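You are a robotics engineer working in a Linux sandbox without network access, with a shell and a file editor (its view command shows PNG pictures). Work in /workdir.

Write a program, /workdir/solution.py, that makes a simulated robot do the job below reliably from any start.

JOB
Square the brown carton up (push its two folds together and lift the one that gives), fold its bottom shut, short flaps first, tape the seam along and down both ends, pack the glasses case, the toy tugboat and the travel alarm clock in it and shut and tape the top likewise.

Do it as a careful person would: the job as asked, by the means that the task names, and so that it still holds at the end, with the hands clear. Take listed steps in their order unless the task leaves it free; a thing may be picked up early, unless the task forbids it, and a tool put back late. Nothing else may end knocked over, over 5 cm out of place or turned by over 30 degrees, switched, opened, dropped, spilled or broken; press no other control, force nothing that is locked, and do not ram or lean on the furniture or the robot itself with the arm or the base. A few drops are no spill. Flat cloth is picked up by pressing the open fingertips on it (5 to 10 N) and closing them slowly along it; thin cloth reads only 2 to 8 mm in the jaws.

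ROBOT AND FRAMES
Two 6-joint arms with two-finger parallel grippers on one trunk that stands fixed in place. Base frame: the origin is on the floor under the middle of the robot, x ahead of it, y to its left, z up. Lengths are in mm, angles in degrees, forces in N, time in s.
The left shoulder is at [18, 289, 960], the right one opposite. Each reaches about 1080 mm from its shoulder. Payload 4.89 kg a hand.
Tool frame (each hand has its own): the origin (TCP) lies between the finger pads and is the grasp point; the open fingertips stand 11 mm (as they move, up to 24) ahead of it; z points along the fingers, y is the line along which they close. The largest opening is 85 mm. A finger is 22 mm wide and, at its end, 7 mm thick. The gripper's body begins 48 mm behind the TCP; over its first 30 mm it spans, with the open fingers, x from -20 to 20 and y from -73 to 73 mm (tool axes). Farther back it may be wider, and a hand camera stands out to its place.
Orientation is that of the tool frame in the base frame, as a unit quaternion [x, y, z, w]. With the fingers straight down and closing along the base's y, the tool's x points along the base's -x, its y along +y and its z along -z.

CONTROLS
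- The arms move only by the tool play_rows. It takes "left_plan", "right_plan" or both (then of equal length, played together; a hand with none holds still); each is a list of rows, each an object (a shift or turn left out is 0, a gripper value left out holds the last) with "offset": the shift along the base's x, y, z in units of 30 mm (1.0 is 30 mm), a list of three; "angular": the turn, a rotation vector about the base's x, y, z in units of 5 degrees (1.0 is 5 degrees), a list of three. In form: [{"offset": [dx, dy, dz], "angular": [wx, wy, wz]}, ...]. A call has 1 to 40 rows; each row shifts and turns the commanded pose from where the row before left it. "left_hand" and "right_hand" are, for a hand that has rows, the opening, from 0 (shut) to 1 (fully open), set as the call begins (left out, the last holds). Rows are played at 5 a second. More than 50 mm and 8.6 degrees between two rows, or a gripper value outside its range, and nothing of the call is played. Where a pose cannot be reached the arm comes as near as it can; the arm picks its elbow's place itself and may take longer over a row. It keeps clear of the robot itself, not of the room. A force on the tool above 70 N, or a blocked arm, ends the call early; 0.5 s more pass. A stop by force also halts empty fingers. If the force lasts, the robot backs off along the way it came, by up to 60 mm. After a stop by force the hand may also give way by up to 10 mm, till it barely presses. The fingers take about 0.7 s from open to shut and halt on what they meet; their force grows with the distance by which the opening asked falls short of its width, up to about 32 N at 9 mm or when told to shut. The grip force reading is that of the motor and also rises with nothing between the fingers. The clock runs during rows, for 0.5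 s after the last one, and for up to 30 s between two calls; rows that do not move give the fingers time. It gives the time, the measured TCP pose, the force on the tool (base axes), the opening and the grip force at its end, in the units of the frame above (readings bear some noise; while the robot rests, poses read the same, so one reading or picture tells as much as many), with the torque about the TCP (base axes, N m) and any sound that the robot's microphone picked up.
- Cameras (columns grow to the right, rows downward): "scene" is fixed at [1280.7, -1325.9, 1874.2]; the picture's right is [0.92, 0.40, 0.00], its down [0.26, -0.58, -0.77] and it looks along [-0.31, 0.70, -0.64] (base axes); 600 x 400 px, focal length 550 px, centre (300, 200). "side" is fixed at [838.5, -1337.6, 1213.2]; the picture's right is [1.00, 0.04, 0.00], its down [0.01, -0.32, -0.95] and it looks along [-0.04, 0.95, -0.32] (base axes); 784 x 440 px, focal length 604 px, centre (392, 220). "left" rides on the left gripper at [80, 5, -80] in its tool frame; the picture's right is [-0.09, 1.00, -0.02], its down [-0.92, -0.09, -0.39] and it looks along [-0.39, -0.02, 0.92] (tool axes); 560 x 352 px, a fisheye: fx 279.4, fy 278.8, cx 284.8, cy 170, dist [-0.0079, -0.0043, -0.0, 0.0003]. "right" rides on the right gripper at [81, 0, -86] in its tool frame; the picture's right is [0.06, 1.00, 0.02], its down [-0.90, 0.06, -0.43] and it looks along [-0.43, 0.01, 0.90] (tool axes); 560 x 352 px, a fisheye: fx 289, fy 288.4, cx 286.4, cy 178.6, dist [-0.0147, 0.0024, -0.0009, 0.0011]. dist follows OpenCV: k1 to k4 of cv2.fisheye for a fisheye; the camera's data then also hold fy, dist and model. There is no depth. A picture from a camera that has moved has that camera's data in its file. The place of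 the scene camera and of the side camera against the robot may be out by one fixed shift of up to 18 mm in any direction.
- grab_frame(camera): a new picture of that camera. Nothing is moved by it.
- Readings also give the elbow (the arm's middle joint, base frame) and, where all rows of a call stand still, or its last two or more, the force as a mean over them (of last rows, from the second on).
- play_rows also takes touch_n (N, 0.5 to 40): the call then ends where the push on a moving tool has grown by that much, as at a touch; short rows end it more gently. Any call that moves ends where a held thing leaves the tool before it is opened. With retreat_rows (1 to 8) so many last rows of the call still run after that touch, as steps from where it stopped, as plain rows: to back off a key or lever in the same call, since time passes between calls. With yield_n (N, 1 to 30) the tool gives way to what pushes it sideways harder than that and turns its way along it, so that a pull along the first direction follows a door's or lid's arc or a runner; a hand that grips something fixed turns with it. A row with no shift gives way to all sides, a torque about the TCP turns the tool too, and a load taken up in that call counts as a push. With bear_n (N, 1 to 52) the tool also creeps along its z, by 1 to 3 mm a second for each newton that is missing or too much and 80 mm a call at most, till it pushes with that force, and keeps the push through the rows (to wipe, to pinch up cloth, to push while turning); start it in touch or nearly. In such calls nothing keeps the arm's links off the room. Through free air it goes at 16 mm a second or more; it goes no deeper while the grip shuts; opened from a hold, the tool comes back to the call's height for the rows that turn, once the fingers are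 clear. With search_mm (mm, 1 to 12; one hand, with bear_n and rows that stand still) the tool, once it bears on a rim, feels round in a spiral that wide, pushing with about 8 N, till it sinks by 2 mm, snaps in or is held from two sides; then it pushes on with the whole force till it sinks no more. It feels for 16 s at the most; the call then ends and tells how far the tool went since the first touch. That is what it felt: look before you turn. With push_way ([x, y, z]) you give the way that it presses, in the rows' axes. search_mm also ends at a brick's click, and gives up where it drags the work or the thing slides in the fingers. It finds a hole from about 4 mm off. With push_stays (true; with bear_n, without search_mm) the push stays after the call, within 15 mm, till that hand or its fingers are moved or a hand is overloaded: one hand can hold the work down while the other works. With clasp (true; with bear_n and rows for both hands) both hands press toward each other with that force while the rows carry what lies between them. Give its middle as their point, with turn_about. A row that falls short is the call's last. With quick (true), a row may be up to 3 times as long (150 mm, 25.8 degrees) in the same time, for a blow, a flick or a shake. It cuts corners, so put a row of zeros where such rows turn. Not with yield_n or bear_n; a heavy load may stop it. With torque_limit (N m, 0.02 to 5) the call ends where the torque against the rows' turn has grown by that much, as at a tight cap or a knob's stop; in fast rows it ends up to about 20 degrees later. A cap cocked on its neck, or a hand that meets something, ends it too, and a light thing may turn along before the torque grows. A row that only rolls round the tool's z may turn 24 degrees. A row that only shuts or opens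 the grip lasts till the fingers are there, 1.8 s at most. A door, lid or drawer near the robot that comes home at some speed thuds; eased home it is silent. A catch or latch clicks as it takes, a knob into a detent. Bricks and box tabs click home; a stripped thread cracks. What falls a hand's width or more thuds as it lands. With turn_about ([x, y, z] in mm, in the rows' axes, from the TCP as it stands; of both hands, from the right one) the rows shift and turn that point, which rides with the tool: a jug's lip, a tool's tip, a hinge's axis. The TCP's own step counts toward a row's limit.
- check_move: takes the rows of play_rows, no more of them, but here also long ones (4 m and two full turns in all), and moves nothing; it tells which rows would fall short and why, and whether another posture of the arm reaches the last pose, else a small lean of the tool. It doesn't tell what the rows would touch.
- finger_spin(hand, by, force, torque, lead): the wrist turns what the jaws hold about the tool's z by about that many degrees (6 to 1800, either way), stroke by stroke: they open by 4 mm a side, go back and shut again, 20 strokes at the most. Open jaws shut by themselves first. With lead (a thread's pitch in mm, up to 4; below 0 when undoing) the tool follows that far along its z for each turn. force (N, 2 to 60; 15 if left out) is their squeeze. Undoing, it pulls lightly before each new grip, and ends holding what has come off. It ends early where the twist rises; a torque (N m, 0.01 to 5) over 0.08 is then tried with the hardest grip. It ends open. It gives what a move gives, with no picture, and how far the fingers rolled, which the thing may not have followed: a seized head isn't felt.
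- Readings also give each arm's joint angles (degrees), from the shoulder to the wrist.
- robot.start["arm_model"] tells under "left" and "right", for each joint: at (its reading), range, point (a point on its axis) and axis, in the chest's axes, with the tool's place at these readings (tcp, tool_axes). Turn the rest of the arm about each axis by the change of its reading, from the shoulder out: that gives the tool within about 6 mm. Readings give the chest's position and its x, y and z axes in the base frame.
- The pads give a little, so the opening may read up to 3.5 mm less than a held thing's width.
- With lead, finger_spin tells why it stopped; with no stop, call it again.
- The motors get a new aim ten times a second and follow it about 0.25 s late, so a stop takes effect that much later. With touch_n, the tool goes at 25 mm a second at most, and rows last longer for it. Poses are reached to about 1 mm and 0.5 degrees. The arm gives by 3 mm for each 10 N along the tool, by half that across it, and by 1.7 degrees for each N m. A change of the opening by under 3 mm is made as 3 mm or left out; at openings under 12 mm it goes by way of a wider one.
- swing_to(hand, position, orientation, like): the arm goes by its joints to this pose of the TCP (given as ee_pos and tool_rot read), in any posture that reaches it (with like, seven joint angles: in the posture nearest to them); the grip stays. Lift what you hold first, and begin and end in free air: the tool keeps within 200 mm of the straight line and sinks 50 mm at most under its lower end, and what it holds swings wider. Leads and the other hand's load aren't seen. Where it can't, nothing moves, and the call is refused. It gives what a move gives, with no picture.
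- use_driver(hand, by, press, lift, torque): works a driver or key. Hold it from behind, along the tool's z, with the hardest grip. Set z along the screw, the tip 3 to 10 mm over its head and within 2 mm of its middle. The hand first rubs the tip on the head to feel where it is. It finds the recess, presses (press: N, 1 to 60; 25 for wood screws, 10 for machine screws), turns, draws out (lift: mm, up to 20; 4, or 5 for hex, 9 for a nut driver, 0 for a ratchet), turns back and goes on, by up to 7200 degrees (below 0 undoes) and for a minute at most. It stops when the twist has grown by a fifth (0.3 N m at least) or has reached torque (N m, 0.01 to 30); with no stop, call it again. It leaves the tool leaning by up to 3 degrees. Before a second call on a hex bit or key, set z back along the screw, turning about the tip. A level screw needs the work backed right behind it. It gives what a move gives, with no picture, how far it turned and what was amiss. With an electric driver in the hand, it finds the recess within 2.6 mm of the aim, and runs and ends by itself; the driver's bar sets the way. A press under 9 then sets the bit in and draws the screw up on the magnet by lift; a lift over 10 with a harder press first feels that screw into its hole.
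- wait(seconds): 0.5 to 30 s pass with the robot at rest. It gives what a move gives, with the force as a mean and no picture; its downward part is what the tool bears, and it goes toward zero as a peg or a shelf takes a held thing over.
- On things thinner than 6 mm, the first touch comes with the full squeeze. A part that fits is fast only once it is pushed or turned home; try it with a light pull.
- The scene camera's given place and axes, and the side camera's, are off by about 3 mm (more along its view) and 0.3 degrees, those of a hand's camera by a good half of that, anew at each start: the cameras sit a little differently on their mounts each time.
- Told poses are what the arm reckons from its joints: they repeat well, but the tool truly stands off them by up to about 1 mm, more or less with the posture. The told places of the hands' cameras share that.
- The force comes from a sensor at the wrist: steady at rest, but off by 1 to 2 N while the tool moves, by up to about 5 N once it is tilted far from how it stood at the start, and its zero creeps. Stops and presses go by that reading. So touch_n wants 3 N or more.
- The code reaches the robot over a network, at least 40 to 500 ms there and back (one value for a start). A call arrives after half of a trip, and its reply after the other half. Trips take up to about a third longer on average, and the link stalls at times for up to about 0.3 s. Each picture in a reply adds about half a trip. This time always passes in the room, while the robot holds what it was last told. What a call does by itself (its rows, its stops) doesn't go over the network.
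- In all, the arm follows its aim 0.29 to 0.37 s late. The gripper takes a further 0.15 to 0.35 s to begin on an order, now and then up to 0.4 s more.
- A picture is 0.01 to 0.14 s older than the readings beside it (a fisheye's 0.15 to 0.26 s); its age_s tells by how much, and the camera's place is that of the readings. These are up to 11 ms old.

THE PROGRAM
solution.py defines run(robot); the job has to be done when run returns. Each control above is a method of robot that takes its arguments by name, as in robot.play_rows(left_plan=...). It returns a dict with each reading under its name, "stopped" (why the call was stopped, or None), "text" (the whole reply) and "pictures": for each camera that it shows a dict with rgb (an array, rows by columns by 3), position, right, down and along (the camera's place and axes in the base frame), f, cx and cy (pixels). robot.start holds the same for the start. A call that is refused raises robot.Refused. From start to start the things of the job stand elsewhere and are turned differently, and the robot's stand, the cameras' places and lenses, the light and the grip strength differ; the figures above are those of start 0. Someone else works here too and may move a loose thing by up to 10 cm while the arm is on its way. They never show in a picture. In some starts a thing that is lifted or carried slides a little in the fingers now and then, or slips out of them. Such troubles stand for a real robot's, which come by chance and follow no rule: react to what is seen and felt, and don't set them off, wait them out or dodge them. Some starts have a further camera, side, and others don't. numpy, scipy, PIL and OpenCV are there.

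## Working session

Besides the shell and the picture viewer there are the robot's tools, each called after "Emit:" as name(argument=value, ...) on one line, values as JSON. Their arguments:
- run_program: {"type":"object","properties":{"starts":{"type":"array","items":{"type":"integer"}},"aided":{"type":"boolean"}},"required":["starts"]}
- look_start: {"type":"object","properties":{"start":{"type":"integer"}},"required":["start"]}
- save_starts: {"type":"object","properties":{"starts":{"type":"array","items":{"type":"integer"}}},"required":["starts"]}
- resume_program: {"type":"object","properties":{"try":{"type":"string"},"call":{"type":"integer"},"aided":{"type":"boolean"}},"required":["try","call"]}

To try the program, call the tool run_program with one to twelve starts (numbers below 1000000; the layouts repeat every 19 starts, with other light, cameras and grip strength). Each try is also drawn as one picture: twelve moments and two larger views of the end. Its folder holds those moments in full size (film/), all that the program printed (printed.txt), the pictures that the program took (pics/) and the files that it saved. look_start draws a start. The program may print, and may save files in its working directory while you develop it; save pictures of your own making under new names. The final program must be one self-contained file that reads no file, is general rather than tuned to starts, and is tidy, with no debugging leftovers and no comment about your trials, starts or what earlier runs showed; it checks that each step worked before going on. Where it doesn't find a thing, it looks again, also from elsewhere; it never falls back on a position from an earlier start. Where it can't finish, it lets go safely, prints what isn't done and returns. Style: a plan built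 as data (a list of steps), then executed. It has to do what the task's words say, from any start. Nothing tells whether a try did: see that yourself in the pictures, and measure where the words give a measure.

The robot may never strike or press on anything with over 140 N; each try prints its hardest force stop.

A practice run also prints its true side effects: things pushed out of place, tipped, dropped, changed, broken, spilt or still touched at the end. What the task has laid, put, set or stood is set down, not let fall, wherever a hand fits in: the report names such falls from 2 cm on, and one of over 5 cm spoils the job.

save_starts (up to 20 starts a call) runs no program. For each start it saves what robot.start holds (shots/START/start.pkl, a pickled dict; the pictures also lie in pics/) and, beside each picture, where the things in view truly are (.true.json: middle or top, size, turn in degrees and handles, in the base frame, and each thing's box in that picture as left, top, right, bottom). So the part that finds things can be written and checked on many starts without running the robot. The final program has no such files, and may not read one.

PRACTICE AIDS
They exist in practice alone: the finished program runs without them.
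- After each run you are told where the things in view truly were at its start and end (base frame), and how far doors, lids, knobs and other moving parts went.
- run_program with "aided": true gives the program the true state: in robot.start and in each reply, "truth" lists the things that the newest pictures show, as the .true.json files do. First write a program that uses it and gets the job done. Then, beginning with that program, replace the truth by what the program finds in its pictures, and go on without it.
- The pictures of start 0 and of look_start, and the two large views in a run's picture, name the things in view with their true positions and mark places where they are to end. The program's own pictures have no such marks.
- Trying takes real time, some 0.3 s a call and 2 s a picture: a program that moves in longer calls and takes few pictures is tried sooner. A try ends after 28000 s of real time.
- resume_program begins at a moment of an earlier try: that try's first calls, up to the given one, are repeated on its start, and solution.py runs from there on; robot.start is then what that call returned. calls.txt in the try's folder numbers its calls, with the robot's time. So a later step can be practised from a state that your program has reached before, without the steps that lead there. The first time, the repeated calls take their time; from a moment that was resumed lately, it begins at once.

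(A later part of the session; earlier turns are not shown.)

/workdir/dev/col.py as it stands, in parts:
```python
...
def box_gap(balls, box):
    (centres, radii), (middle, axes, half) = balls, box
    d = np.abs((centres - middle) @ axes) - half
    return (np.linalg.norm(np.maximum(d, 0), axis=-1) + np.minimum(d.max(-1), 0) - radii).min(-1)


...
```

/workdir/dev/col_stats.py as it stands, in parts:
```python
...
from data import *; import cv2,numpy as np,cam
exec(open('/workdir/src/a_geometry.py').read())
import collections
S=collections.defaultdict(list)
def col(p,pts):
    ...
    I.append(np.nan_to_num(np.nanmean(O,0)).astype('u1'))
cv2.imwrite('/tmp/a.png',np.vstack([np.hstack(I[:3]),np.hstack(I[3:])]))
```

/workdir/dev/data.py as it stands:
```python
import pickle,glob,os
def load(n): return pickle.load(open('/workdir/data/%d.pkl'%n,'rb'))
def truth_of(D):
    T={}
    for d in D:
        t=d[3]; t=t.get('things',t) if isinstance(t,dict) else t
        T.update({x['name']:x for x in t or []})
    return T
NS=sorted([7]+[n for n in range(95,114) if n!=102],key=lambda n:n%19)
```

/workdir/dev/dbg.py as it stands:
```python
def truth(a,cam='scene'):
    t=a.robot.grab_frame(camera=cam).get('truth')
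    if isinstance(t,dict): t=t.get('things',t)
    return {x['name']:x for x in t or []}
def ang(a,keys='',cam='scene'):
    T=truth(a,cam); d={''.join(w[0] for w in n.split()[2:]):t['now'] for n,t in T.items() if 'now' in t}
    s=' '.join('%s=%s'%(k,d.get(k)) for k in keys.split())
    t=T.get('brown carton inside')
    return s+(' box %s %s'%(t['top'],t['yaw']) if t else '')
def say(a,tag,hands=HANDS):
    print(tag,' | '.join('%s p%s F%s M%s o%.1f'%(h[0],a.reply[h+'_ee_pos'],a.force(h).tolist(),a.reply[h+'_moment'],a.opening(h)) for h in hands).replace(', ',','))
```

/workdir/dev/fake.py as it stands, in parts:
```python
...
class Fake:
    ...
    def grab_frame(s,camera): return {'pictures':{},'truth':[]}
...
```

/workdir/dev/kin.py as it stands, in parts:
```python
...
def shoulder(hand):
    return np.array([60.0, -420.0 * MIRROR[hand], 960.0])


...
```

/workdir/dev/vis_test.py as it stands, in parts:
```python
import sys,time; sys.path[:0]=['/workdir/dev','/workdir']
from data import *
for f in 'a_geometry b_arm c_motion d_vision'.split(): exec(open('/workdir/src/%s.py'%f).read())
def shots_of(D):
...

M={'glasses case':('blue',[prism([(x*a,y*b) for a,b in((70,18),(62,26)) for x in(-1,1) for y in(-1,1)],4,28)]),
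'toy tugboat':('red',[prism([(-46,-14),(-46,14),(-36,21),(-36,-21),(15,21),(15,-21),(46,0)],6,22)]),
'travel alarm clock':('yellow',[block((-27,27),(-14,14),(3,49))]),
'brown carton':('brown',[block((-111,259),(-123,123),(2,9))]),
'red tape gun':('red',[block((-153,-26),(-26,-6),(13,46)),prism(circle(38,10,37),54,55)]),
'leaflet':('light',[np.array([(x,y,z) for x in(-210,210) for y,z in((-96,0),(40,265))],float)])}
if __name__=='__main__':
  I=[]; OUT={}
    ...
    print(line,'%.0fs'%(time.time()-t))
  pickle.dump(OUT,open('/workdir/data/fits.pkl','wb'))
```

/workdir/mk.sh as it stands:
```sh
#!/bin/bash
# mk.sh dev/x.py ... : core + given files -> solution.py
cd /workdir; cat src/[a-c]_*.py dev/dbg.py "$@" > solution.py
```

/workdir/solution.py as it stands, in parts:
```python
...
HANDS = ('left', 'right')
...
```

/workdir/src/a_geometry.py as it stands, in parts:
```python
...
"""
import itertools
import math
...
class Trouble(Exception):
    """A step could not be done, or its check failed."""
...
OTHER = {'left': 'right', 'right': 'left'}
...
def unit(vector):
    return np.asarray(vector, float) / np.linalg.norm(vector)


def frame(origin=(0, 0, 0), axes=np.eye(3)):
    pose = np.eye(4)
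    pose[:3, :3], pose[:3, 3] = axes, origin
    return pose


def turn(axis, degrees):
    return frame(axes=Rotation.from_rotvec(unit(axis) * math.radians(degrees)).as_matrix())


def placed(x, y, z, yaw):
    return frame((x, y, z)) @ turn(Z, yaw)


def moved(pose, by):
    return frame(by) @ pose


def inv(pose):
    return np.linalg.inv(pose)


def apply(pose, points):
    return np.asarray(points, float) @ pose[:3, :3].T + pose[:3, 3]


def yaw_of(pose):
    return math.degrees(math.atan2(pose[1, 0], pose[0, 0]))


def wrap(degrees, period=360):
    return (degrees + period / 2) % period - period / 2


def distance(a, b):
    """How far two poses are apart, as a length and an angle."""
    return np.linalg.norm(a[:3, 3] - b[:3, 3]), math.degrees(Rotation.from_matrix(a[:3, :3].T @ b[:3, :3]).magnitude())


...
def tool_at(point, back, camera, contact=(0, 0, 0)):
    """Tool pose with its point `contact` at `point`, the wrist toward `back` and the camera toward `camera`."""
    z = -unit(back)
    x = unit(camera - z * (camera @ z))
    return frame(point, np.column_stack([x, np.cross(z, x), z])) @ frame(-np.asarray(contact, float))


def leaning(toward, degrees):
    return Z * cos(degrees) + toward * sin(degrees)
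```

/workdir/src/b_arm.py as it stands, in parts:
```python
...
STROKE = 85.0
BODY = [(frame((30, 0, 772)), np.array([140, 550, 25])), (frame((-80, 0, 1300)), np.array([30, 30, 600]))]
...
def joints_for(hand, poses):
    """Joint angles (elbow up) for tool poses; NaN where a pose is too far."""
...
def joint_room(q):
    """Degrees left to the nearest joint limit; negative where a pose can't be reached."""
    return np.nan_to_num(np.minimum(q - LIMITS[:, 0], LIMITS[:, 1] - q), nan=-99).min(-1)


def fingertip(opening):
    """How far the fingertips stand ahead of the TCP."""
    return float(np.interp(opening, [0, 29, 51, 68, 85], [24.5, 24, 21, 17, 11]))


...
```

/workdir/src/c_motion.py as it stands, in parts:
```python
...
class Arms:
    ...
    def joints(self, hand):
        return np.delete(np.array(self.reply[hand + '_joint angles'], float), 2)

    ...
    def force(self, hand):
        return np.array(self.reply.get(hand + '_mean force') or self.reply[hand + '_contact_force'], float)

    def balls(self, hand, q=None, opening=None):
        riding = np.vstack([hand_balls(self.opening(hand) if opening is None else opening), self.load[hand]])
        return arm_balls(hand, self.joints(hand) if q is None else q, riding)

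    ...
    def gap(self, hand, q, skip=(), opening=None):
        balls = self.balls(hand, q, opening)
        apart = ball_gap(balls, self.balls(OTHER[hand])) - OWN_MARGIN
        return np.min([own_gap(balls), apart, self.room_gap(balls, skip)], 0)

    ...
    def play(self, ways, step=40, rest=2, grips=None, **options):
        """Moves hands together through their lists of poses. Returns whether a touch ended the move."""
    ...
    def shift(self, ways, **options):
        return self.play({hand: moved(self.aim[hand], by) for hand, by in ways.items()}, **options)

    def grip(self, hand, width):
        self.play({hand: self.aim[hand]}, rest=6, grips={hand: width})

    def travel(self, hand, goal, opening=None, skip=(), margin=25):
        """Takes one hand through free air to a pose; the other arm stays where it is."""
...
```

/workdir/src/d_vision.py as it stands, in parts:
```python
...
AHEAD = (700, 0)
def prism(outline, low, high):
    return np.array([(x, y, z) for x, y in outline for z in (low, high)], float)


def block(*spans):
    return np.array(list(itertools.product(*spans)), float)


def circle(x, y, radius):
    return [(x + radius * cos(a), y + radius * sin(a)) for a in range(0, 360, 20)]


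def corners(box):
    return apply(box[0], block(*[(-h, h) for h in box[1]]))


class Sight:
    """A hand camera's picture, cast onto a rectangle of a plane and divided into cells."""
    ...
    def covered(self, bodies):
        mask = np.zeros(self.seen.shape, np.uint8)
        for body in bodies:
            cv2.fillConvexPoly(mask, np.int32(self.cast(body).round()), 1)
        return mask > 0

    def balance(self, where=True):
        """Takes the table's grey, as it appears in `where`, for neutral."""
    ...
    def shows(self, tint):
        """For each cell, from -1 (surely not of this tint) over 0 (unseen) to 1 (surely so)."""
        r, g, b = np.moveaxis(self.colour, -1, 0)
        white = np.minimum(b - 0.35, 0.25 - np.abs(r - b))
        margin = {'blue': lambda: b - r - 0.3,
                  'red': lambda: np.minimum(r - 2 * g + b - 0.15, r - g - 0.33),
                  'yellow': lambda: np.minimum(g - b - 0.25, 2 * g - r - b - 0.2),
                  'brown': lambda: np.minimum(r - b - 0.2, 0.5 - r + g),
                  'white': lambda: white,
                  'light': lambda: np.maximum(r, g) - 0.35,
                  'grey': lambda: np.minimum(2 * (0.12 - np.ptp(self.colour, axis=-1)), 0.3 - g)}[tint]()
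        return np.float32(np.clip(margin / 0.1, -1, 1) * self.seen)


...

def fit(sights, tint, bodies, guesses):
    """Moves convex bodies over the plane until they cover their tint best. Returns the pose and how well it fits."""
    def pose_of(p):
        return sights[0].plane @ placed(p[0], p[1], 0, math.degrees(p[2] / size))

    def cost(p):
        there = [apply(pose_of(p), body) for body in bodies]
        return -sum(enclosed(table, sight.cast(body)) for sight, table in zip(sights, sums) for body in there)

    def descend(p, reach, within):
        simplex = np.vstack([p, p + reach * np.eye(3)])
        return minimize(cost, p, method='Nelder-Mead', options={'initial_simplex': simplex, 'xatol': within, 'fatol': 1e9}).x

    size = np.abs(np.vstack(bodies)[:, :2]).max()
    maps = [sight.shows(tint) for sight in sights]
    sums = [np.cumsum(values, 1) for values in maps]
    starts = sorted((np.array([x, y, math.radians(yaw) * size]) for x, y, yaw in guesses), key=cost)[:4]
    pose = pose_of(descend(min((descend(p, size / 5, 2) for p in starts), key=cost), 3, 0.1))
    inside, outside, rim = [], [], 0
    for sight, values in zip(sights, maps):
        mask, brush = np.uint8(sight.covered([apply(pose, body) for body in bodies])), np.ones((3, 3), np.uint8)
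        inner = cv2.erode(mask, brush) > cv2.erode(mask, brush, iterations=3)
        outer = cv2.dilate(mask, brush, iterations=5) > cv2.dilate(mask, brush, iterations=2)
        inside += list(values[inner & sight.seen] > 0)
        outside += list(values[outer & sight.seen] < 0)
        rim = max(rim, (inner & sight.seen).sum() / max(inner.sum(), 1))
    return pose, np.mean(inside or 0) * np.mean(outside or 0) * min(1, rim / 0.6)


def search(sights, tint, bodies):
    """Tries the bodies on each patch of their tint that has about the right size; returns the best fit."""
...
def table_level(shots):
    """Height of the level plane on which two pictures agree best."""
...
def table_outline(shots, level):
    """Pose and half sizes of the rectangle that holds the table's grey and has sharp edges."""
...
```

```bash
cd /workdir
cat > dev/top.py <<'E'
import sys; sys.path[:0]=['/workdir/dev','/workdir']
from data import *
for f in 'a_geometry b_arm c_motion d_vision'.split(): exec(open('/workdir/src/%s.py'%f).read())
F=pickle.load(open('/workdir/data/fits.pkl','rb')); L={}
for n in NS:
    T=truth_of(load(n)); f=F[n%19]; z=f['table'][0][2,3]
    for k in f:
        if k in T: f[k]=placed(*T[k]['centre'][:2],z,T[k]['yaw'])
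    L[n%19]=f
pickle.dump(L,open('/workdir/data/layouts.pkl','wb'))
def px(p): return np.int32(np.stack([(750-p[...,1])*0.22,(1500-p[...,0])*0.22],-1))
def poly(im,P,pts,c): cv2.fillConvexPoly(im,cv2.convexHull(px(apply(P,pts))),c)
def draw(n):
    f=L[n]; im=np.full((300,390,3),255,'u1'); P,h=f['table']; poly(im,P,block((-h[0],h[0]),(-h[1],h[1]),(0,)),(200,200,200))
    poly(im,f['leaflet'],block((-210,210),(-96,96),(0,)),(120,120,120)); poly(im,f['brown carton'],block((-110,260),(-123,123),(0,)),(90,150,200)); poly(im,f['brown carton'],block((90,210),(-35,35),(0,)),(255,255,255))
    for k,(a,b),c in(('glasses case',(70,26),(200,60,0)),('toy tugboat',(46,21),(0,0,200)),('travel alarm clock',(28,15),(0,220,220))): poly(im,f[k],block((-a,a),(-b,b),(0,)),c)
    G=f['red tape gun']; poly(im,G,block((-153,-26),(-26,-6),(0,)),(0,0,255)); poly(im,G,prism(circle(38,10,53),0,0),(0,120,255)); poly(im,G,prism(circle(141,-50,12)+circle(38,10,20),0,0),(0,80,160))
    for hd in HANDS:
        for r,c in((1066,(0,160,0)),): cv2.circle(im,tuple(int(x) for x in px(shoulder(hd))),int(r*0.22),c)
    cv2.putText(im,str(n),(3,16),0,0.6,(0,0,0),2); return im
if __name__=='__main__':
    I=[draw(n) for n in range(19)]; I.append(0*I[0]); cv2.imwrite('/tmp/a.png',np.vstack([np.hstack(I[k:k+4]) for k in range(0,20,4)]))
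    for n in range(19):
        G=L[n]['red tape gun']; hd=min(HANDS,key=lambda h:np.linalg.norm((G[:3,3]-shoulder(h))[:2])); d=lambda p:int(np.linalg.norm((apply(G,p)-shoulder(hd))[:2]))
        r=G[:3,3]-shoulder(hd)
        print(n,hd[0],'end',d((-153,-16,0)),'mid',d((-90,-16,0)),'neck',d((-35,-16,0)),'hub',d((38,10,0)),'roller',d((141,-50,0)),'yaw vs radial',round(wrap(yaw_of(G)-math.degrees(math.atan2(r[1],r[0])))))
E
python3 dev/top.py
```

```text
0 r end 915 mid 973 neck 1025 hub 1086 roller 1202 yaw vs radial 18
1 r end 1060 mid 1101 neck 1139 hub 1173 roller 1290 yaw vs radial 44
2 r end 905 mid 955 neck 1000 hub 1047 roller 1166 yaw vs radial 32
3 r end 1223 mid 1182 neck 1148 hub 1084 roller 1082 yaw vs radial 126
4 r end 255 mid 259 neck 274 hub 331 roller 355 yaw vs radial -63
5 r end 892 mid 954 neck 1009 hub 1080 roller 1188 yaw vs radial 3
6 r end 960 mid 979 neck 997 hub 1003 roller 1104 yaw vs radial 66
7 r end 1218 mid 1200 neck 1187 hub 1148 roller 1197 yaw vs radial 101
8 r end 976 mid 1032 neck 1082 hub 1138 roller 1256 yaw vs radial 24
9 r end 1120 mid 1112 neck 1107 hub 1080 roller 1146 yaw vs radial 91
10 r end 985 mid 1046 neck 1100 hub 1167 roller 1279 yaw vs radial 11
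11 l end 1209 mid 1182 neck 1161 hub 1111 roller 1141 yaw vs radial 110
12 r end 904 mid 952 neck 996 hub 1042 roller 1161 yaw vs radial 34
13 r end 293 mid 286 neck 292 hub 338 roller 342 yaw vs radial -73
14 r end 1043 mid 1080 neck 1115 hub 1145 roller 1260 yaw vs radial 48
15 l end 1206 mid 1255 neck 1299 hub 1344 roller 1463 yaw vs radial 35
16 r end 1026 mid 1078 neck 1125 hub 1175 roller 1294 yaw vs radial 30
17 r end 1022 mid 1053 neck 1082 hub 1103 roller 1214 yaw vs radial 55
18 r end 1075 mid 1102 neck 1128 hub 1144 roller 1252 yaw vs radial 59
```

View /tmp/a.png

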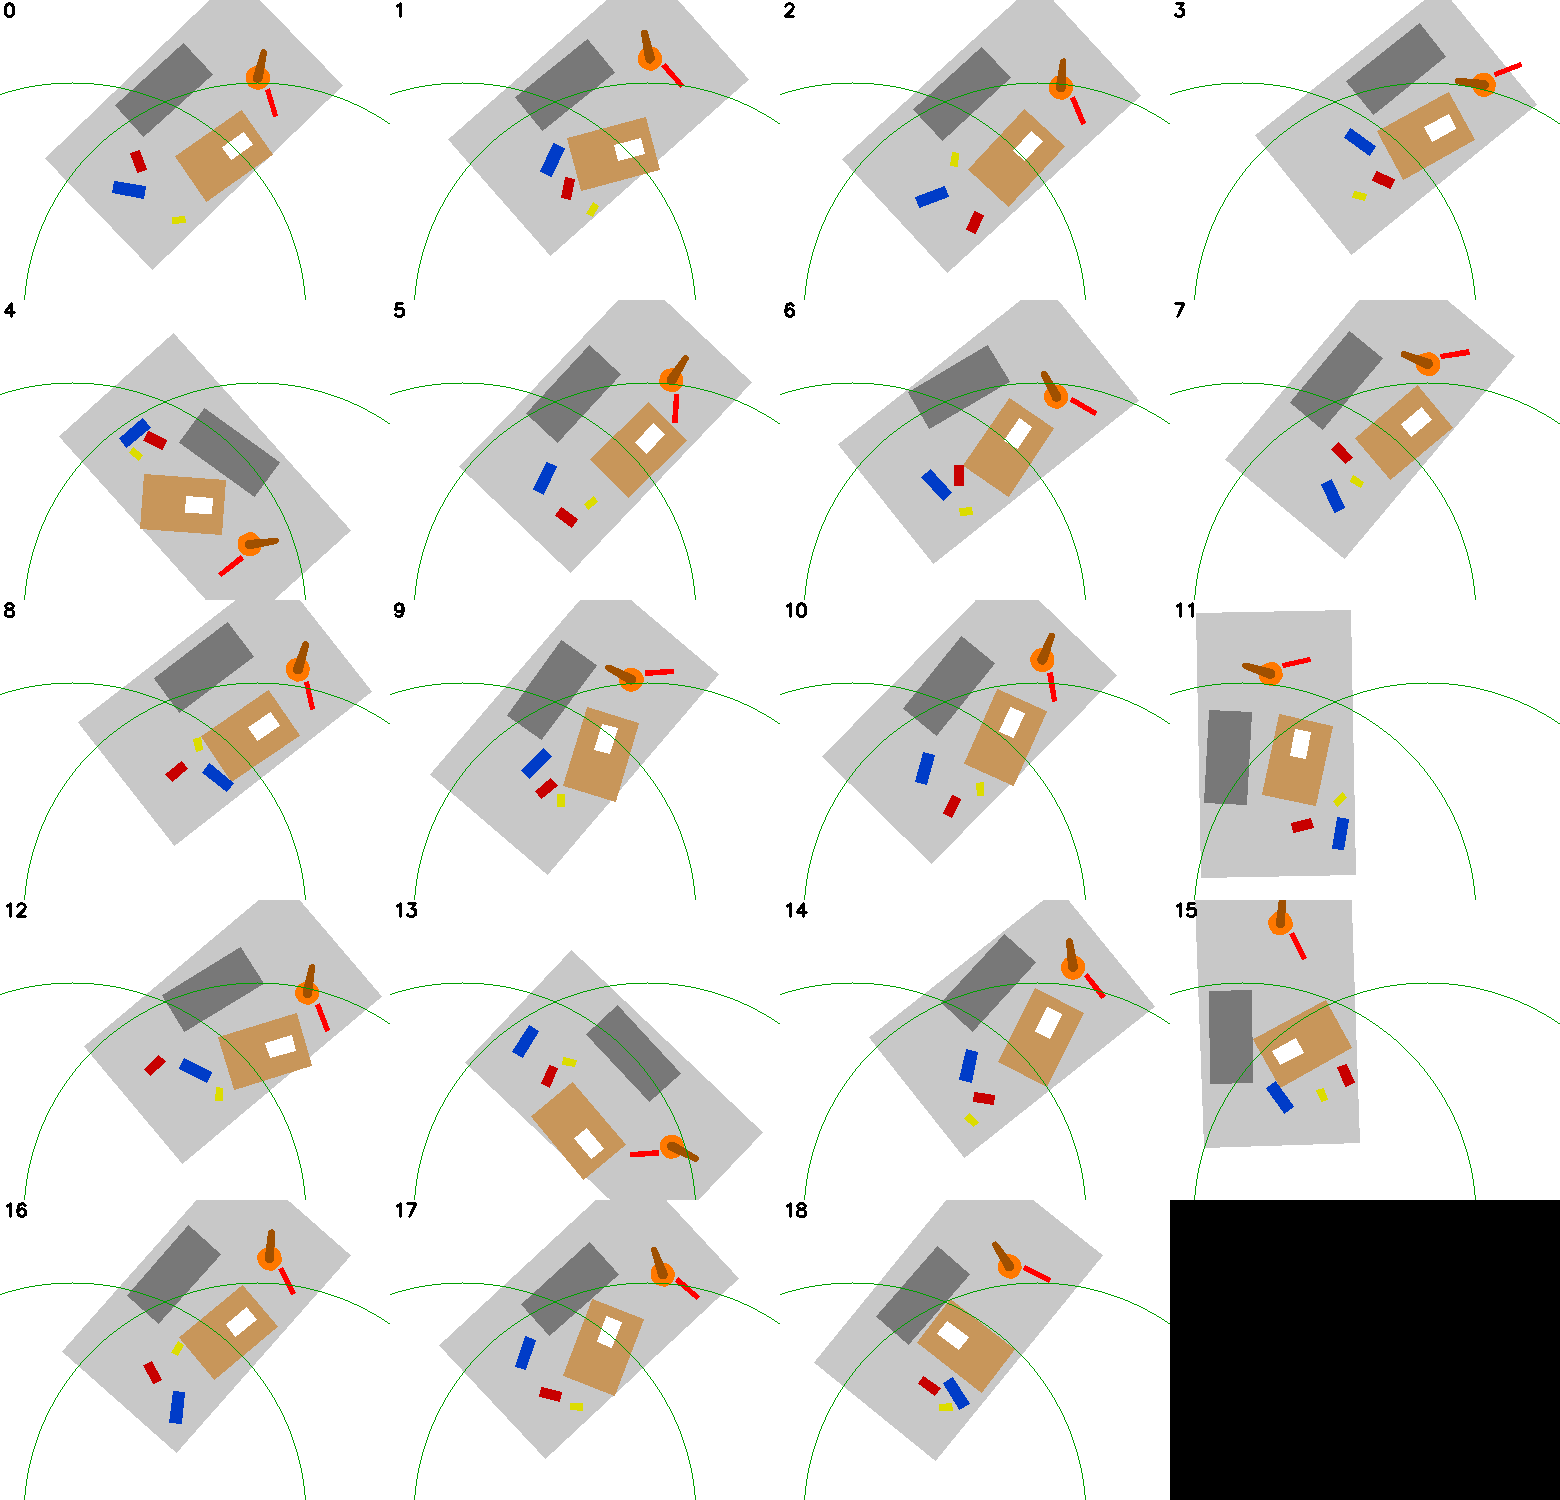

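```bash
cd /workdir
cat dev/sq.py dev/turn.py dev/flap.py dev/e10.py
```

```text
z0=716
def frame(T):
    g=T['brown carton']; c=np.array(g['centre']); a=math.radians(g['yaw']); u=np.array([math.cos(a),math.sin(a),0]); v=np.cross(UP,u); c[2]=z0
    return c,u,v
def square(b,tops=(145,)):
    c,u,v=frame(b.truth())
    def P(a,z,w=0): return c+u*a+v*w+UP*z
    tip=np.array([-11,0,21.])
    def L(a,z,t=0):
        R=rot(v,-t)@tool(-UP,-u); return (P(a,z+22*math.sin(math.radians(t)))-R@tip,R)
    def R(a,z,t=0,up=0):
        R=rot(v,t)@tool(-UP,u); return (P(a,z)-R@(tip-[0,0,up]),R)
    b.go(left=L(-118,40),right=R(268,40),grip={'left':0.6,'right':0.6})
    b.go(left=L(-118,1),right=R(268,1),step=10,hold=2)
    b.go(left=L(-104,1),right=R(254,1),step=3,hold=2)
    d=(40-b.F('right')@u)/6.4
    b.go(left=L(-104+d,1),right=R(254-d,1),step=2,hold=2,tag='push')
    pre0=6+d
    def arc(th,pre=0):
        t=math.radians(th); lam=np.interp(th,[40,90],[0,-15]); up=np.interp(th,[10,50],[7.7,20]); r=150
        if th>90-lam: r-=up; up=0
        return R(110+r*math.cos(t)+3.5*math.sin(t)-pre,3.5+r*math.sin(t)-3.5*math.cos(t)*min(1,th/40),lam,up)
    ths=[3,4,6,8,10,13,16,20]; pre=pre0*np.array([1,1,1,.9,.7,.5,.35,.2])
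    b.go(left=[L(-110+p,1) for p in pre],right=[arc(t,p) for t,p in zip(ths,pre)],hold=2,tag='20'); brief(b)
    ths=range(25,61,5)
    b.go(left=[L(-108,1,np.interp(t,[20,80],[0,35])) for t in ths],right=[arc(t) for t in ths],hold=2,tag='60'); brief(b)
    ths=range(65,111,5)
    b.go(left=[L(-108,1,np.interp(t,[20,80],[0,35])) for t in ths],right=[arc(t) for t in ths],hold=2,tag='110'); brief(b)
    b.go(left=[L(-140,3,35),L(-300,30,35)],step=20,hold=2); b.say('left off'); brief(b)
    for top in tops:
        b.go(right=[arc(t) for t in np.linspace(110,top,8)],hold=10,tag=str(top)); brief(b)
        b.go(right=[arc(t) for t in np.linspace(top,60,15)],hold=2,tag='back')
        b.by(right=u*30+UP*15,step=5); T=brief(b)
        if top<tops[-1]: b.go(right=[arc(t) for t in (85,90,95,100,105)],step=5)
    return T
def turn(b,c,u,h0,h1,deg,lean=60,squeeze=4,zc=None,spread=0.6,along=None):
    # c: centre of the box on the table; h0,h1 centre heights before/after; rotate about u by deg
    v=np.cross(UP,u); C=np.array([c[0],c[1],z0+h0])
    def pose(side,ang,out,z):
        Rr=rot(u,ang-deg/2); sl,cl=math.sin(math.radians(lean)),math.cos(math.radians(lean))
        zt=-side*u*sl-UP*cl
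        R=Rr@tool(zt,UP*sl-side*u*cl)
        tip=np.array([11 if lean<89 else 0,0,21.])
        return (np.array([c[0],c[1],z0+z])+side*u*(113.5+out)-R@tip,R)
    b.go(left=pose(-1,0,60,h0+130),right=pose(1,0,60,h0+130),grip={'left':spread,'right':spread})
    b.go(left=pose(-1,0,25,h0),right=pose(1,0,25,h0),hold=2,tag='beside')
    b.go(left=pose(-1,0,0,h0),right=pose(1,0,0,h0),step=5,hold=2,tag='touch')
    b.go(left=pose(-1,0,-squeeze,h0),right=pose(1,0,-squeeze,h0),step=2,hold=2,tag='clasp'); brief(b)
    up=165
    b.go(left=pose(-1,0,-squeeze,up),right=pose(1,0,-squeeze,up),step=20,hold=2,tag='lift'); brief(b)
    A=np.linspace(0,deg,int(abs(deg)/6)+1)[1:]
    b.go(left=[pose(-1,a,-squeeze,up) for a in A],right=[pose(1,a,-squeeze,up) for a in A],hold=2,tag='turned'); brief(b)
    b.go(left=pose(-1,deg,-squeeze,h1),right=pose(1,deg,-squeeze,h1),step=8,hold=2,tag='down'); brief(b)
    b.go(left=pose(-1,deg,30,h1),right=pose(1,deg,30,h1),step=5,hold=2,tag='off')
    b.go(left=pose(-1,deg,80,h1+150),right=pose(1,deg,80,h1+150),hold=2); return brief(b)
class Box:
    def __init__(s,b,c,yaw):
        s.b=b; s.c=np.array(c,float); a=math.radians(yaw); s.u=np.array([math.cos(a),math.sin(a),0]); s.v=np.cross(UP,s.u)
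    def S(s,side,ang,r=55,lean=20,off=0):
        out=side*s.u; t=math.radians(ang); l=math.radians(lean)
        n=out*math.cos(t)+UP*math.sin(t); d=-out*math.sin(t)+UP*math.cos(t)
        R=tool(-(out*math.sin(l)+UP*math.cos(l)),out)
        p=s.c+out*112+UP*44+d*r+n*(2+off)
        return (p-R@np.array([np.interp(ang+lean,[60,120],[-11,11]),0,24.5]),R)
    def L(s,side,ang,r=50,off=0):
        out=-side*s.v; t=math.radians(ang)
        n=out*math.cos(t)+UP*math.sin(t); d=-out*math.sin(t)+UP*math.cos(t)
        R=tool(-unit(UP+side*s.u*0.6+out*0.35),side*s.u)
        p=s.c+out*76.75+UP*48+d*r+n*(2+off+np.interp(ang,[0,90],[8,6]))
        return (p-R@np.array([0,0,24.5]),R)
    def arc(s,f,lo,hi,tag='',**kw):
        A=np.linspace(lo,hi,int(abs(hi-lo)/10)+2)
        return s.b.go(left=[f(-1,a) for a in A],right=[f(1,a) for a in A],hold=2,step=12,tag=tag,**kw)
    def to(s,f,up=70,off=25):
        s.b.by(left=UP*up,right=UP*up)
        s.b.jgo(left=(f(-1,0,off=off)[0]+UP*70,f(-1,0)[1]),right=(f(1,0,off=off)[0]+UP*70,f(1,0)[1]),grip={'left':0,'right':0})
        s.b.go(left=f(-1,0,off=off),right=f(1,0,off=off))
def ang(b,keys):
    T=b.truth(b.shot('scene')); d={''.join(w[0] for w in n.split()[2:]):t['now'] for n,t in T.items() if 'now' in t}
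    return ' '.join('%s=%s'%(k,d.get(k)) for k in keys.split())
def close(b,B,over=125):
    u,v,c=B.u,B.v,B.c
    B.to(B.S); B.arc(B.S,0,over); b.last=b.r.wait(seconds=5); B.arc(B.S,over,60); print(ang(b,'lbf rbf'))
    b.by(left=UP*90-u*30,right=UP*90+u*150)
    Rh=tool(-unit(UP-v*0.15),-v); ph=c-v*50+UP*(44+1.75)-Rh@[0,0,11]
    def E(out,ang,up=0,lean=15):
        t=math.radians(ang); l=math.radians(lean)
        R=tool(-(UP*math.cos(l)+out*math.sin(l)),out)
        r=76-np.interp(ang,[0,15,35],[4,4,0])
        p=c+out*(76.75-r*math.sin(t))+UP*(48+r*math.cos(t)+1.75*math.sin(t)+up)
        return (p-R@np.array([np.interp(ang,[20,75],[0,-5]),0,21]),R)
    def fold(h,out):
        b.go(**{h:E(out,0,10)},hold=2,tag='over')
        for A in ([0],[5,10],[15,20],[25,30],[37,45],[52,60,68,75]):
            b.go(**{h:[E(out,a) for a in A]},step=4,hold=2); print(A[-1],b.F(h),ang(b,'bbf fbf'),end=';')
        b.last=b.r.wait(seconds=5); print(); b.go(**{h:[E(out,a,3) for a in (60,45,30)]}); brief(b)
    b.jgo(left=(ph+UP*100,Rh),right=E(v,0,50),grip={'left':1,'right':0.6})
    b.go(left=(ph,Rh),step=12,hold=2,tag='held'); print(ang(b,'lbf rbf'))
    fold('right',v)
    b.by(right=UP*70+u*220)
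    b.by(left=UP*100); b.go(left=E(-v,0,25),grip={'left':0.6}); fold('left',-v)
    b.by(left=UP*50)
    Rh=tool(-unit(UP-u*0.45),-u); ph=c-u*70+UP*(48+1.75)-Rh@[11,0,11]
    b.jgo(left=(ph+UP*90,Rh),grip={'left':1}); b.go(left=(ph+UP*45,Rh),hold=2)
    for z in (10,3,0,-2):
        b.go(left=(ph+UP*z,Rh),step=8,hold=2); print(z,b.F('left'),ang(b,'lbf rbf bbf fbf'))
    brief(b)
def run(robot):
    b=Bot(robot); b.quiet=True
    B=Box(b,[578,-11,840],-94)
    b.by(left=-B.u*40,right=B.u*40)
    close(b,B)
```

```bash
cd /workdir
python3 - <<'E'
s=open('src/d_vision.py').read()
s=s.replace("b - r - 0.3,","b - r - 0.22,")
s=s.replace("""        return np.float32(np.clip(margin / 0.1, -1, 1) * self.seen)""","""        return np.float32(np.clip(margin / 0.1, np.clip(white / 0.1, -1, 0), 1) * self.seen)""")
s=s.replace("over 0 (unseen)","over 0 (unseen, or white)")
s=s.replace("inside += list(values[inner & sight.seen] > 0)","inside += list(values[inner & (values != 0)] > 0)").replace("outside += list(values[outer & sight.seen] < 0)","outside += list(values[outer & sight.seen] <= 0)")
s=s.replace("rim = max(rim, (inner & sight.seen).sum() / max(inner.sum(), 1))","rim = max(rim, np.count_nonzero(values[inner]) / max(inner.sum(), 1))")
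s=s.replace("def fit(sights, tint, bodies, guesses):","def fit(sights, tint, bodies, guesses, enough=0.6):").replace("min(1, rim / 0.6)","min(1, rim / enough)")
open('src/d_vision.py','w').write(s)
E
cat > src/e_world.py <<'E'


# ---------------------------------------------------------------- the things, each in a frame that lies on the table

Shape = collections.namedtuple('Shape', 'tint bodies bounds')
CARTON, GUN, CASE, BOAT, CLOCK, LEAFLET = 'carton', 'tape gun', 'glasses case', 'toy tugboat', 'alarm clock', 'leaflet'


def plain(tint, *bounds):
    return Shape(tint, [block(*bounds)], bounds)


HALF_LENGTH, HALF_WIDTH, HALF_HEIGHT, FLAP = 113.75, 78.5, 50.0, 74.0
SHAPES = {
    LEAFLET: Shape('light', [np.array([(x, y, z) for x in (-210, 210) for y, z in ((-96, 0), (40, 265))], float)],
                   ((-210, 210), (-96, 96), (0, 265))),
    GUN: Shape('red', [block((-153, -26), (-26, -6), (13, 46)), prism(circle(38, 10, 37), 54, 55)],
               ((-154, 154), (-63, 63), (0, 58))),
    CARTON: plain('brown', (-110, 260), (-123, 123), (2, 9)),
    CASE: Shape('blue', [prism([(x * a, y * b) for a, b in ((70, 18), (62, 26)) for x in (-1, 1) for y in (-1, 1)], 4, 28)],
                ((-70, 70), (-26, 26), (0, 32))),
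    BOAT: Shape('red', [prism([(x, side * y) for x, y in ((-46, 14), (-36, 21), (15, 21), (46, 0)) for side in (-1, 1)], 6, 22)],
                ((-46, 46), (-21, 21), (0, 44))),
    CLOCK: Shape('yellow', [block((-27, 27), (-14, 14), (3, 49))], ((-28, 28), (-15, 15), (0, 54)))}


def box_around(pose, bounds):
    return pose @ frame(np.mean(bounds, 1)), np.ptp(bounds, axis=1) / 2


class Bench(Arms):
    """The arms together with what they have found out about the table and the things on it."""

    def __init__(self, robot):
        super().__init__(robot)
        self.top = self.half = None
        self.places, self.shapes, self.mounts = {}, dict(SHAPES), {}

    def note(self, name, pose, shape=None):
        self.places[name], self.shapes[name] = pose, shape or self.shapes[name]
        self.things[name] = box_around(pose, self.shapes[name].bounds)
        if name == LEAFLET:
            self.things[name] = box_around(pose @ frame((0, -96, 0)) @ turn(X, -24), ((-210, 210), (0, 170), (0, 295)))

    def shot(self, hand):
        picture = self.robot.grab_frame(camera=hand)['pictures'][hand]
        axes = Rotation.from_matrix(np.column_stack([picture[axis] for axis in ('right', 'down', 'along')])).as_matrix()
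        self.mounts[hand] = inv(self.pose(hand)) @ frame(picture['position'], axes)
        return picture, tuple(map(np.concatenate, zip(*[self.balls(each) for each in HANDS])))

    def sight(self, shot, but=None):
        """The table as a picture shows it, without the known things other than `but`."""
        sight = Sight(shot, self.top, self.half, 1.5)
        hidden = [corners(BODY[0])]
        for name, pose in self.places.items():
            if name != but and name in self.things:
                hidden += [apply(pose, body * 1.04) for body in self.shapes[name].bodies + [GUN_ROLL] * (name == GUN)]
        sight.balance(~sight.covered(hidden[:1]))
        sight.seen &= ~sight.covered(hidden)
        return sight

    def on_table(self, points):
        """How far points lie within the table's edges."""
        return (self.half - np.abs(apply(inv(self.top), points)[..., :2])).min(-1)

    def rest(self, *hands):
        for hand in hands:
            if distance(self.aim[hand], lookout(hand))[0] > 5:
                self.travel(hand, lookout(hand))

    def overview(self):
        """Pictures of the whole table, taken by both hands from high up."""
        shots = []
        for ahead, lean in ((150, 15), (0, -10)):
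            self.play({hand: lookout(hand, ahead, lean) for hand in HANDS}, rest=3, grips=dict.fromkeys(HANDS, STROKE))
            shots += [self.shot(hand) for hand in HANDS]
        return shots

    def look(self, name, hands=HANDS, again=0):
        """Takes a camera to where it sees all of a thing from as near and as steeply as it can."""
        points, views = corners(self.things[name]), []
        target = points.mean(0)
        for hand in hands:
            home, poses, costs = unit((shoulder(hand) - target) * (1, 1, 0)), [], []
            for tilt, around, roll in itertools.product((0, 15, 30, 45, 55), (-50, 0, 50), range(0, 360, 30)):
                toward = apply(turn(Z, around), home)
                camera = tool_at(target, leaning(toward, tilt), toward) @ turn(Z, roll)
                local = apply(inv(camera), points)
                back = max(((np.abs(local[:, :2]) + 25 + 60 * again) / (0.9, 0.42) - local[:, 2:]).max(), 250)
                poses.append(camera @ frame(-Z * back) @ turn(X, -9) @ inv(self.mounts[hand]))
                costs.append(tilt + back / 10)
            q = joints_for(hand, np.array(poses))
            for k in np.flatnonzero(joint_room(q) > 6):
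                views.append((costs[k] + 0.1 * np.abs(q[k] - self.joints(hand)).max(), hand, poses[k], q[k]))
        for _, hand, pose, q in sorted(views, key=lambda view: view[0]):
            if self.gap(hand, q, opening=STROKE) > 25:
                self.travel(hand, pose, STROKE)
                return self.sight(self.shot(hand), name)
        raise Trouble('no camera gets a view of the ' + name)

    def locate(self, name, hands=HANDS):
        """Finds a thing anew: where it was, then around there, then anywhere on the table."""
        shape = self.shapes[name]
        for attempt in range(5):
            pose, quality = search([self.look(name, hands, again=attempt == 1)], shape.tint, shape.bodies)
            if quality > 0.55:
                before = self.things[name][0]
                self.note(name, pose)
                if distance(before, self.things[name][0])[0] < 30 and attempt != 1:
                    return pose
            elif attempt and hands == HANDS:
                self.rest(*HANDS)
                self.find_all(self.overview())
        raise Trouble('the %s is not to be found' % name)

    def find_all(self, shots):
        """Looks for every thing in the pictures; returns the names of those it did not find."""
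        known, self.places = self.places, {}
        for name, shape in self.shapes.items():
            pose, quality = search([self.sight(shot) for shot in shots], shape.tint, shape.bodies)
            if quality > 0.35:
                self.note(name, pose)
        missing = [name for name in self.shapes if name not in self.places]
        self.places = {**known, **self.places}
        return missing

    def feel_table(self):
        """Touches a free spot of the table with shut fingers, for its exact height."""
        spots = np.array([(x, y, self.table) for x in range(400, 850, 25) for y in range(-400, 401, 25)], float)
        free = np.min([box_gap((spots[:, None], np.zeros(1)), box) for box in self.things.values()] + [self.on_table(spots)], 0)
        spot = spots[np.argmax(np.minimum(free, 110) - 0.1 * np.linalg.norm(spots[:, :2] - AHEAD, axis=1))]
        hand = 'left' if spot[1] > 0 else 'right'
        self.travel(hand, tool_at(spot + 25 * Z, Z, -X, (0, 0, fingertip(0))), 0)
        if not self.shift({hand: -100 * Z}, step=3, touch_n=4):
            raise Trouble('the table is not where it seems to be')
        self.shift({hand: 6 * Z})
        load = self.press(hand, -Z, 5, 3.3)
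        self.table = self.pose(hand)[2, 3] - fingertip(0) + 0.02 * load
        self.shift({hand: 60 * Z})
        self.rest(hand)

    def find_table(self, shots):
        self.top, self.half = table_outline(shots, self.table)
        if self.half[0] < self.half[1]:
            self.top, self.half = self.top @ turn(Z, 90), self.half[::-1]
        missing = self.find_all(shots)
        marker = self.places[LEAFLET][:3, 3] if LEAFLET in self.places else 2 * self.top[:3, 3]
        side = np.sign(apply(inv(self.top), marker)[1])
        self.things['wall'] = (self.top @ frame((0, side * (self.half[1] + 200), 0)), np.array([2500, 200, 2000]))
        return missing


GUN_ROLL = prism(circle(38, 10, 55) + circle(141, -50, 14), 0, 56)


def lookout(hand, ahead=0, lean=-10):
    return tool_at((520 + ahead, 230 if hand == 'left' else -400, 1250), leaning(-X, lean), -X)


def survey(bench):
    bench.shift(dict.fromkeys(HANDS, 80 * Z))
    shots = bench.overview()
    bench.table = table_level(shots[2:])
    bench.find_table(shots)
    bench.feel_table()
    missing = set(bench.find_table(shots)) - {LEAFLET}
    if missing:
        raise Trouble('not found: ' + ', '.join(sorted(missing)))
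E
python3 - <<'E'
s=open('/workdir/src/c_motion.py').read()
s=s.replace('''    def grip(self, hand, width):''','''    def press(self, hand, way, force, stiffness, zero=None, most=25):
        """Edges a hand along `way` until it pushes with about that force; returns the force felt."""
        zero, gone = self.force(hand) if zero is None else zero, 0
        for _ in range(16):
            felt = (zero - self.force(hand)) @ way
            if abs(felt - force) < 0.2 * force:
                return felt
            step = np.clip((force - felt) / stiffness, -5, 5)
            gone += step
            if gone > most:
                break
            self.shift({hand: step * way}, step=2.5, rest=3)
        raise Trouble('the %s hand does not feel what it should press on' % hand)

    def grip(self, hand, width):''')
open('/workdir/src/c_motion.py','w').write(s)
s=open('/workdir/src/a_geometry.py').read()
s=s.replace("import itertools","import collections\nimport itertools")
open('/workdir/src/a_geometry.py','w').write(s)
E
sed -i 's/\[a-c\]/[a-e]/' mk.sh
cat > dev/e17.py <<'E'
def run(robot):
    b=Bench(robot); survey(b); print('table %.1f'%b.table)
    G=b.locate(GUN); hand=min(HANDS,key=lambda h:np.linalg.norm(shoulder(h)-G[:3,3]))
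    out=unit((G[:3,3]-shoulder(hand))*(1,1,0))
    p=min([apply(G,(38,10,55))-out*42,apply(G,(-140,-16,47))],key=lambda p:p@out); best=None
    for lean in range(30,75,3):
        for az in range(-20,21,5):
            d=apply(turn(Z,az),out); T=tool_at(p,leaning(-d,lean),Z,(-9,0,22)); q=joints_for(hand,np.array([T,moved(T,-8*Z)]))
            if joint_room(q).min()>0 and (best is None or q[1,2]>best[0]): best=(q[1,2],lean,az,T)
    print(best[:3]); T=best[3]
    b.rest(OTHER[hand]); b.travel(hand,moved(T,Z*50-out*40),0); b.play({hand:moved(T,Z*6)},step=10,rest=3); F0=b.force(hand)
    def rep(): f=b.force(hand)-F0; print('(%.1f,%.1f)'%(f@out,f[2]),(b.pose(hand)-T)[:3,3].round(),end='; ')
    b.press(hand,-Z,18,3); rep()
    for k in range(4): b.shift({hand:-out*25},step=5,rest=3); rep()
    b.shift({hand:Z*60}); G2=b.locate(GUN); print('\nmoved',((G2-G)[:3,3]@out).round(),round(yaw_of(inv(G)@G2)))
E
./mk.sh dev/e17.py
```

```text
(no output)
```

Emit:
run_program(starts=[9,18], aided=true)

```text
start 9: the program ran to its end; ended at 98 s after 35 calls; force stops 0; side effects: none; picture: runs/037_start9/film.png
truly, at the start (base frame, mm): brown carton middle [725.0, -188.0, 713.0], turned -17.0 degrees; glasses case middle [758.0, 83.0, 727.0], turned -45.0 degrees; brown carton inside top [712.0, -228.0, 790.0], turned -17.0 degrees; toy tugboat middle [643.0, 39.0, 733.0], turned 132.0 degrees; travel alarm clock middle [588.0, -27.0, 738.0], turned 1.0 degrees; brown carton left bottom flap middle [667.0, -256.0, 720.0], turned to 0.0 degrees (shut 90.0, open 0.0); brown carton front bottom flap middle [699.0, -271.0, 713.0], turned to 0.0 degrees (shut 90.0, open 0.0); brown carton back bottom flap middle [842.0, -316.0, 722.0], turned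 to 0.0 degrees (shut 90.0, open 0.0); brown carton left wall middle [691.0, -178.0, 720.0], turned to 2.0 degrees (shut 90.0, open 0.0); brown carton right bottom flap middle [877.0, -322.0, 716.0], turned to -0.0 degrees (shut 90.0, open 0.0); brown carton left top flap middle [716.0, -99.0, 720.0], turned to 0.0 degrees (shut 90.0, open 0.0); brown carton back wall middle [868.0, -233.0, 722.0], turned to 178.0 degrees (shut 90.0, open 0.0)
truly, at the end (base frame, mm): glasses case middle [758.0, 83.0, 727.0], turned -45.0 degrees; brown carton inside top [712.0, -228.0, 790.0], turned -17.0 degrees; toy tugboat middle [643.0, 39.0, 733.0], turned 132.0 degrees; travel alarm clock middle [588.0, -27.0, 738.0], turned 1.0 degrees; red tape gun middle [1145.0, -386.0, 740.0], turned 93.0 degrees; brown carton right bottom flap middle [877.0, -322.0, 716.0], turned to -0.0 degrees (shut 90.0, open 0.0); brown carton back bottom flap middle [842.0, -316.0, 722.0], turned to 0.0 degrees (shut 90.0, open 0.0); brown carton right wall middle [902.0, -244.0, 716.0], turned to 2.0 degrees (shut 90.0, open 0.0); brown carton back wall middle [868.0, -233.0, 722.0], turned to 178.0 degrees (shut 90.0, open 0.0); brown carton right top flap middle [926.0, -165.0, 716.0], turned to -0.0 degrees (shut 90.0, open 0.0); brown carton back top flap middle [894.0, -151.0, 722.0], turned to 0.0 degrees (shut 90.0, open 0.0)
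truly, parts that move: brown carton left bottom flap turns from 90 (shut) to 0 (open) degrees: 0 at the start, 0 to 0 on the way, 0 at the end; brown carton front bottom flap turns from 90 (shut) to 0 (open) degrees: 0 at the start, 0 to 0 on the way, 0 at the end; brown carton back bottom flap turns from 90 (shut) to 0 (open) degrees: 0 at the start, 0 to 0 on the way, 0 at the end; brown carton left wall turns from 90 (shut) to 0 (open) degrees: 2 at the start, 2 to 2 on the way, 2 at the end; brown carton right bottom flap turns from 90 (shut) to 0 (open) degrees: -0 at the start, -0 to -0 on the way, -0 at the end; brown carton left top flap turns from 90 (shut) to 0 (open) degrees: 0 at the start, 0 to 0 on the way, 0 at the end; brown carton back wall turns from 90 (shut) to 0 (open) degrees: 178 at the start, 178 to 178 on the way, 178 at the end; brown carton front top flap turns from 90 (shut) to 0 (open) degrees: 0 at the start, 0 to 0 on the way, 0 at the end
table 711.1
(np.float64(39.176408598131765), 60, 10)
(-5.9,14.9) [-1.  1.  0.]; (2.8,7.1) [-24.   0.  -5.]; (-0.3,-0.0) [-50.  -0.  -9.]; (-0.4,0.2) [-75.  -1.  -9.]; (-0.4,-0.6) [-101.   -2.   -9.]; 
moved -7.0 0

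start 18: the program crashed; ended at 130 s after 47 calls; force stops 0; side effects: none; picture: runs/037_start18/film.png
truly, at the start (base frame, mm): brown carton middle [791.0, -154.0, 723.0], turned 52.0 degrees; glasses case middle [620.0, -51.0, 737.0], turned 33.0 degrees; brown carton inside top [824.0, -180.0, 799.0], turned 52.0 degrees; toy tugboat middle [654.0, 72.0, 743.0], turned -126.0 degrees; travel alarm clock middle [557.0, -4.0, 748.0], turned 92.0 degrees; brown carton left top flap middle [704.0, -131.0, 729.0], turned to 0.0 degrees (shut 90.0, open 0.0); brown carton left wall middle [769.0, -182.0, 729.0], turned to 2.0 degrees (shut 90.0, open 0.0); brown carton back top flap middle [816.0, 17.0, 732.0], turned to 0.0 degrees (shut 90.0, open 0.0); brown carton front top flap middle [723.0, -101.0, 723.0], turned to 0.0 degrees (shut 90.0, open 0.0); brown carton left bottom flap middle [834.0, -233.0, 729.0], turned to 0.0 degrees (shut 90.0, open 0.0)
truly, at the end (base frame, mm): brown carton middle [791.0, -154.0, 723.0], turned 52.0 degrees; glasses case middle [620.0, -51.0, 737.0], turned 33.0 degrees; brown carton inside top [824.0, -180.0, 799.0], turned 52.0 degrees; toy tugboat middle [654.0, 72.0, 743.0], turned -126.0 degrees; travel alarm clock middle [557.0, -4.0, 748.0], turned 92.0 degrees; red tape gun middle [1143.0, -373.0, 750.0], turned 36.0 degrees; brown carton left bottom flap middle [834.0, -233.0, 729.0], turned to 0.0 degrees (shut 90.0, open 0.0); brown carton front bottom flap middle [859.0, -207.0, 723.0], turned to 0.0 degrees (shut 90.0, open 0.0); brown carton back bottom flap middle [951.0, -90.0, 732.0], turned to 0.0 degrees (shut 90.0, open 0.0); brown carton right bottom flap middle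 [970.0, -60.0, 725.0], turned to -0.0 degrees (shut 90.0, open 0.0); brown carton left wall middle [769.0, -182.0, 729.0], turned to 2.0 degrees (shut 90.0, open 0.0)
truly, parts that move: brown carton left top flap turns from 90 (shut) to 0 (open) degrees: 0 at the start, 0 to 0 on the way, 0 at the end; brown carton left wall turns from 90 (shut) to 0 (open) degrees: 2 at the start, 2 to 2 on the way, 2 at the end; brown carton back top flap turns from 90 (shut) to 0 (open) degrees: 0 at the start, 0 to 0 on the way, 0 at the end; brown carton front top flap turns from 90 (shut) to 0 (open) degrees: 0 at the start, 0 to 0 on the way, 0 at the end; brown carton left bottom flap turns from 90 (shut) to 0 (open) degrees: 0 at the start, 0 to 0 on the way, 0 at the end; brown carton back wall turns from 90 (shut) to 0 (open) degrees: 178 at the start, 178 to 178 on the way, 178 at the end; brown carton front bottom flap turns from 90 (shut) to 0 (open) degrees: 0 at the start, 0 to 0 on the way, 0 at the end; brown carton back bottom flap turns from 90 (shut) to 0 (open) degrees: 0 at the start, 0 to 0 on the way, 0 at the end
table 720.5
(np.float64(17.445068305197573), 57, 0)
(-2.4,14.7) [-0.  1. -9.]; (4.5,14.4) [-24.   0.  -9.]; (4.8,13.8) [-49.  -1.  -9.]; (5.4,14.6) [-74.  -3.  -9.]; (4.4,15.4) [-99.  -6.  -9.]; Traceback (most recent call last):
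  File "<frozen runpy>", line 203, in _run_module_as_main
  File "<frozen runpy>", line 88, in _run_code
  File "solution.py", line 743, in run
    b.shift({hand:Z*60}); G2=b.locate(GUN); print('\nmoved',((G2-G)[:3,3]@out).round(),round(yaw_of(inv(G)@G2)))
                             ~~~~~~~~^^^^^
  File "solution.py", line 663, in locate
    raise Trouble('the %s is not to be found' % name)
<run_path>.Trouble: the tape gun is not to be found
```

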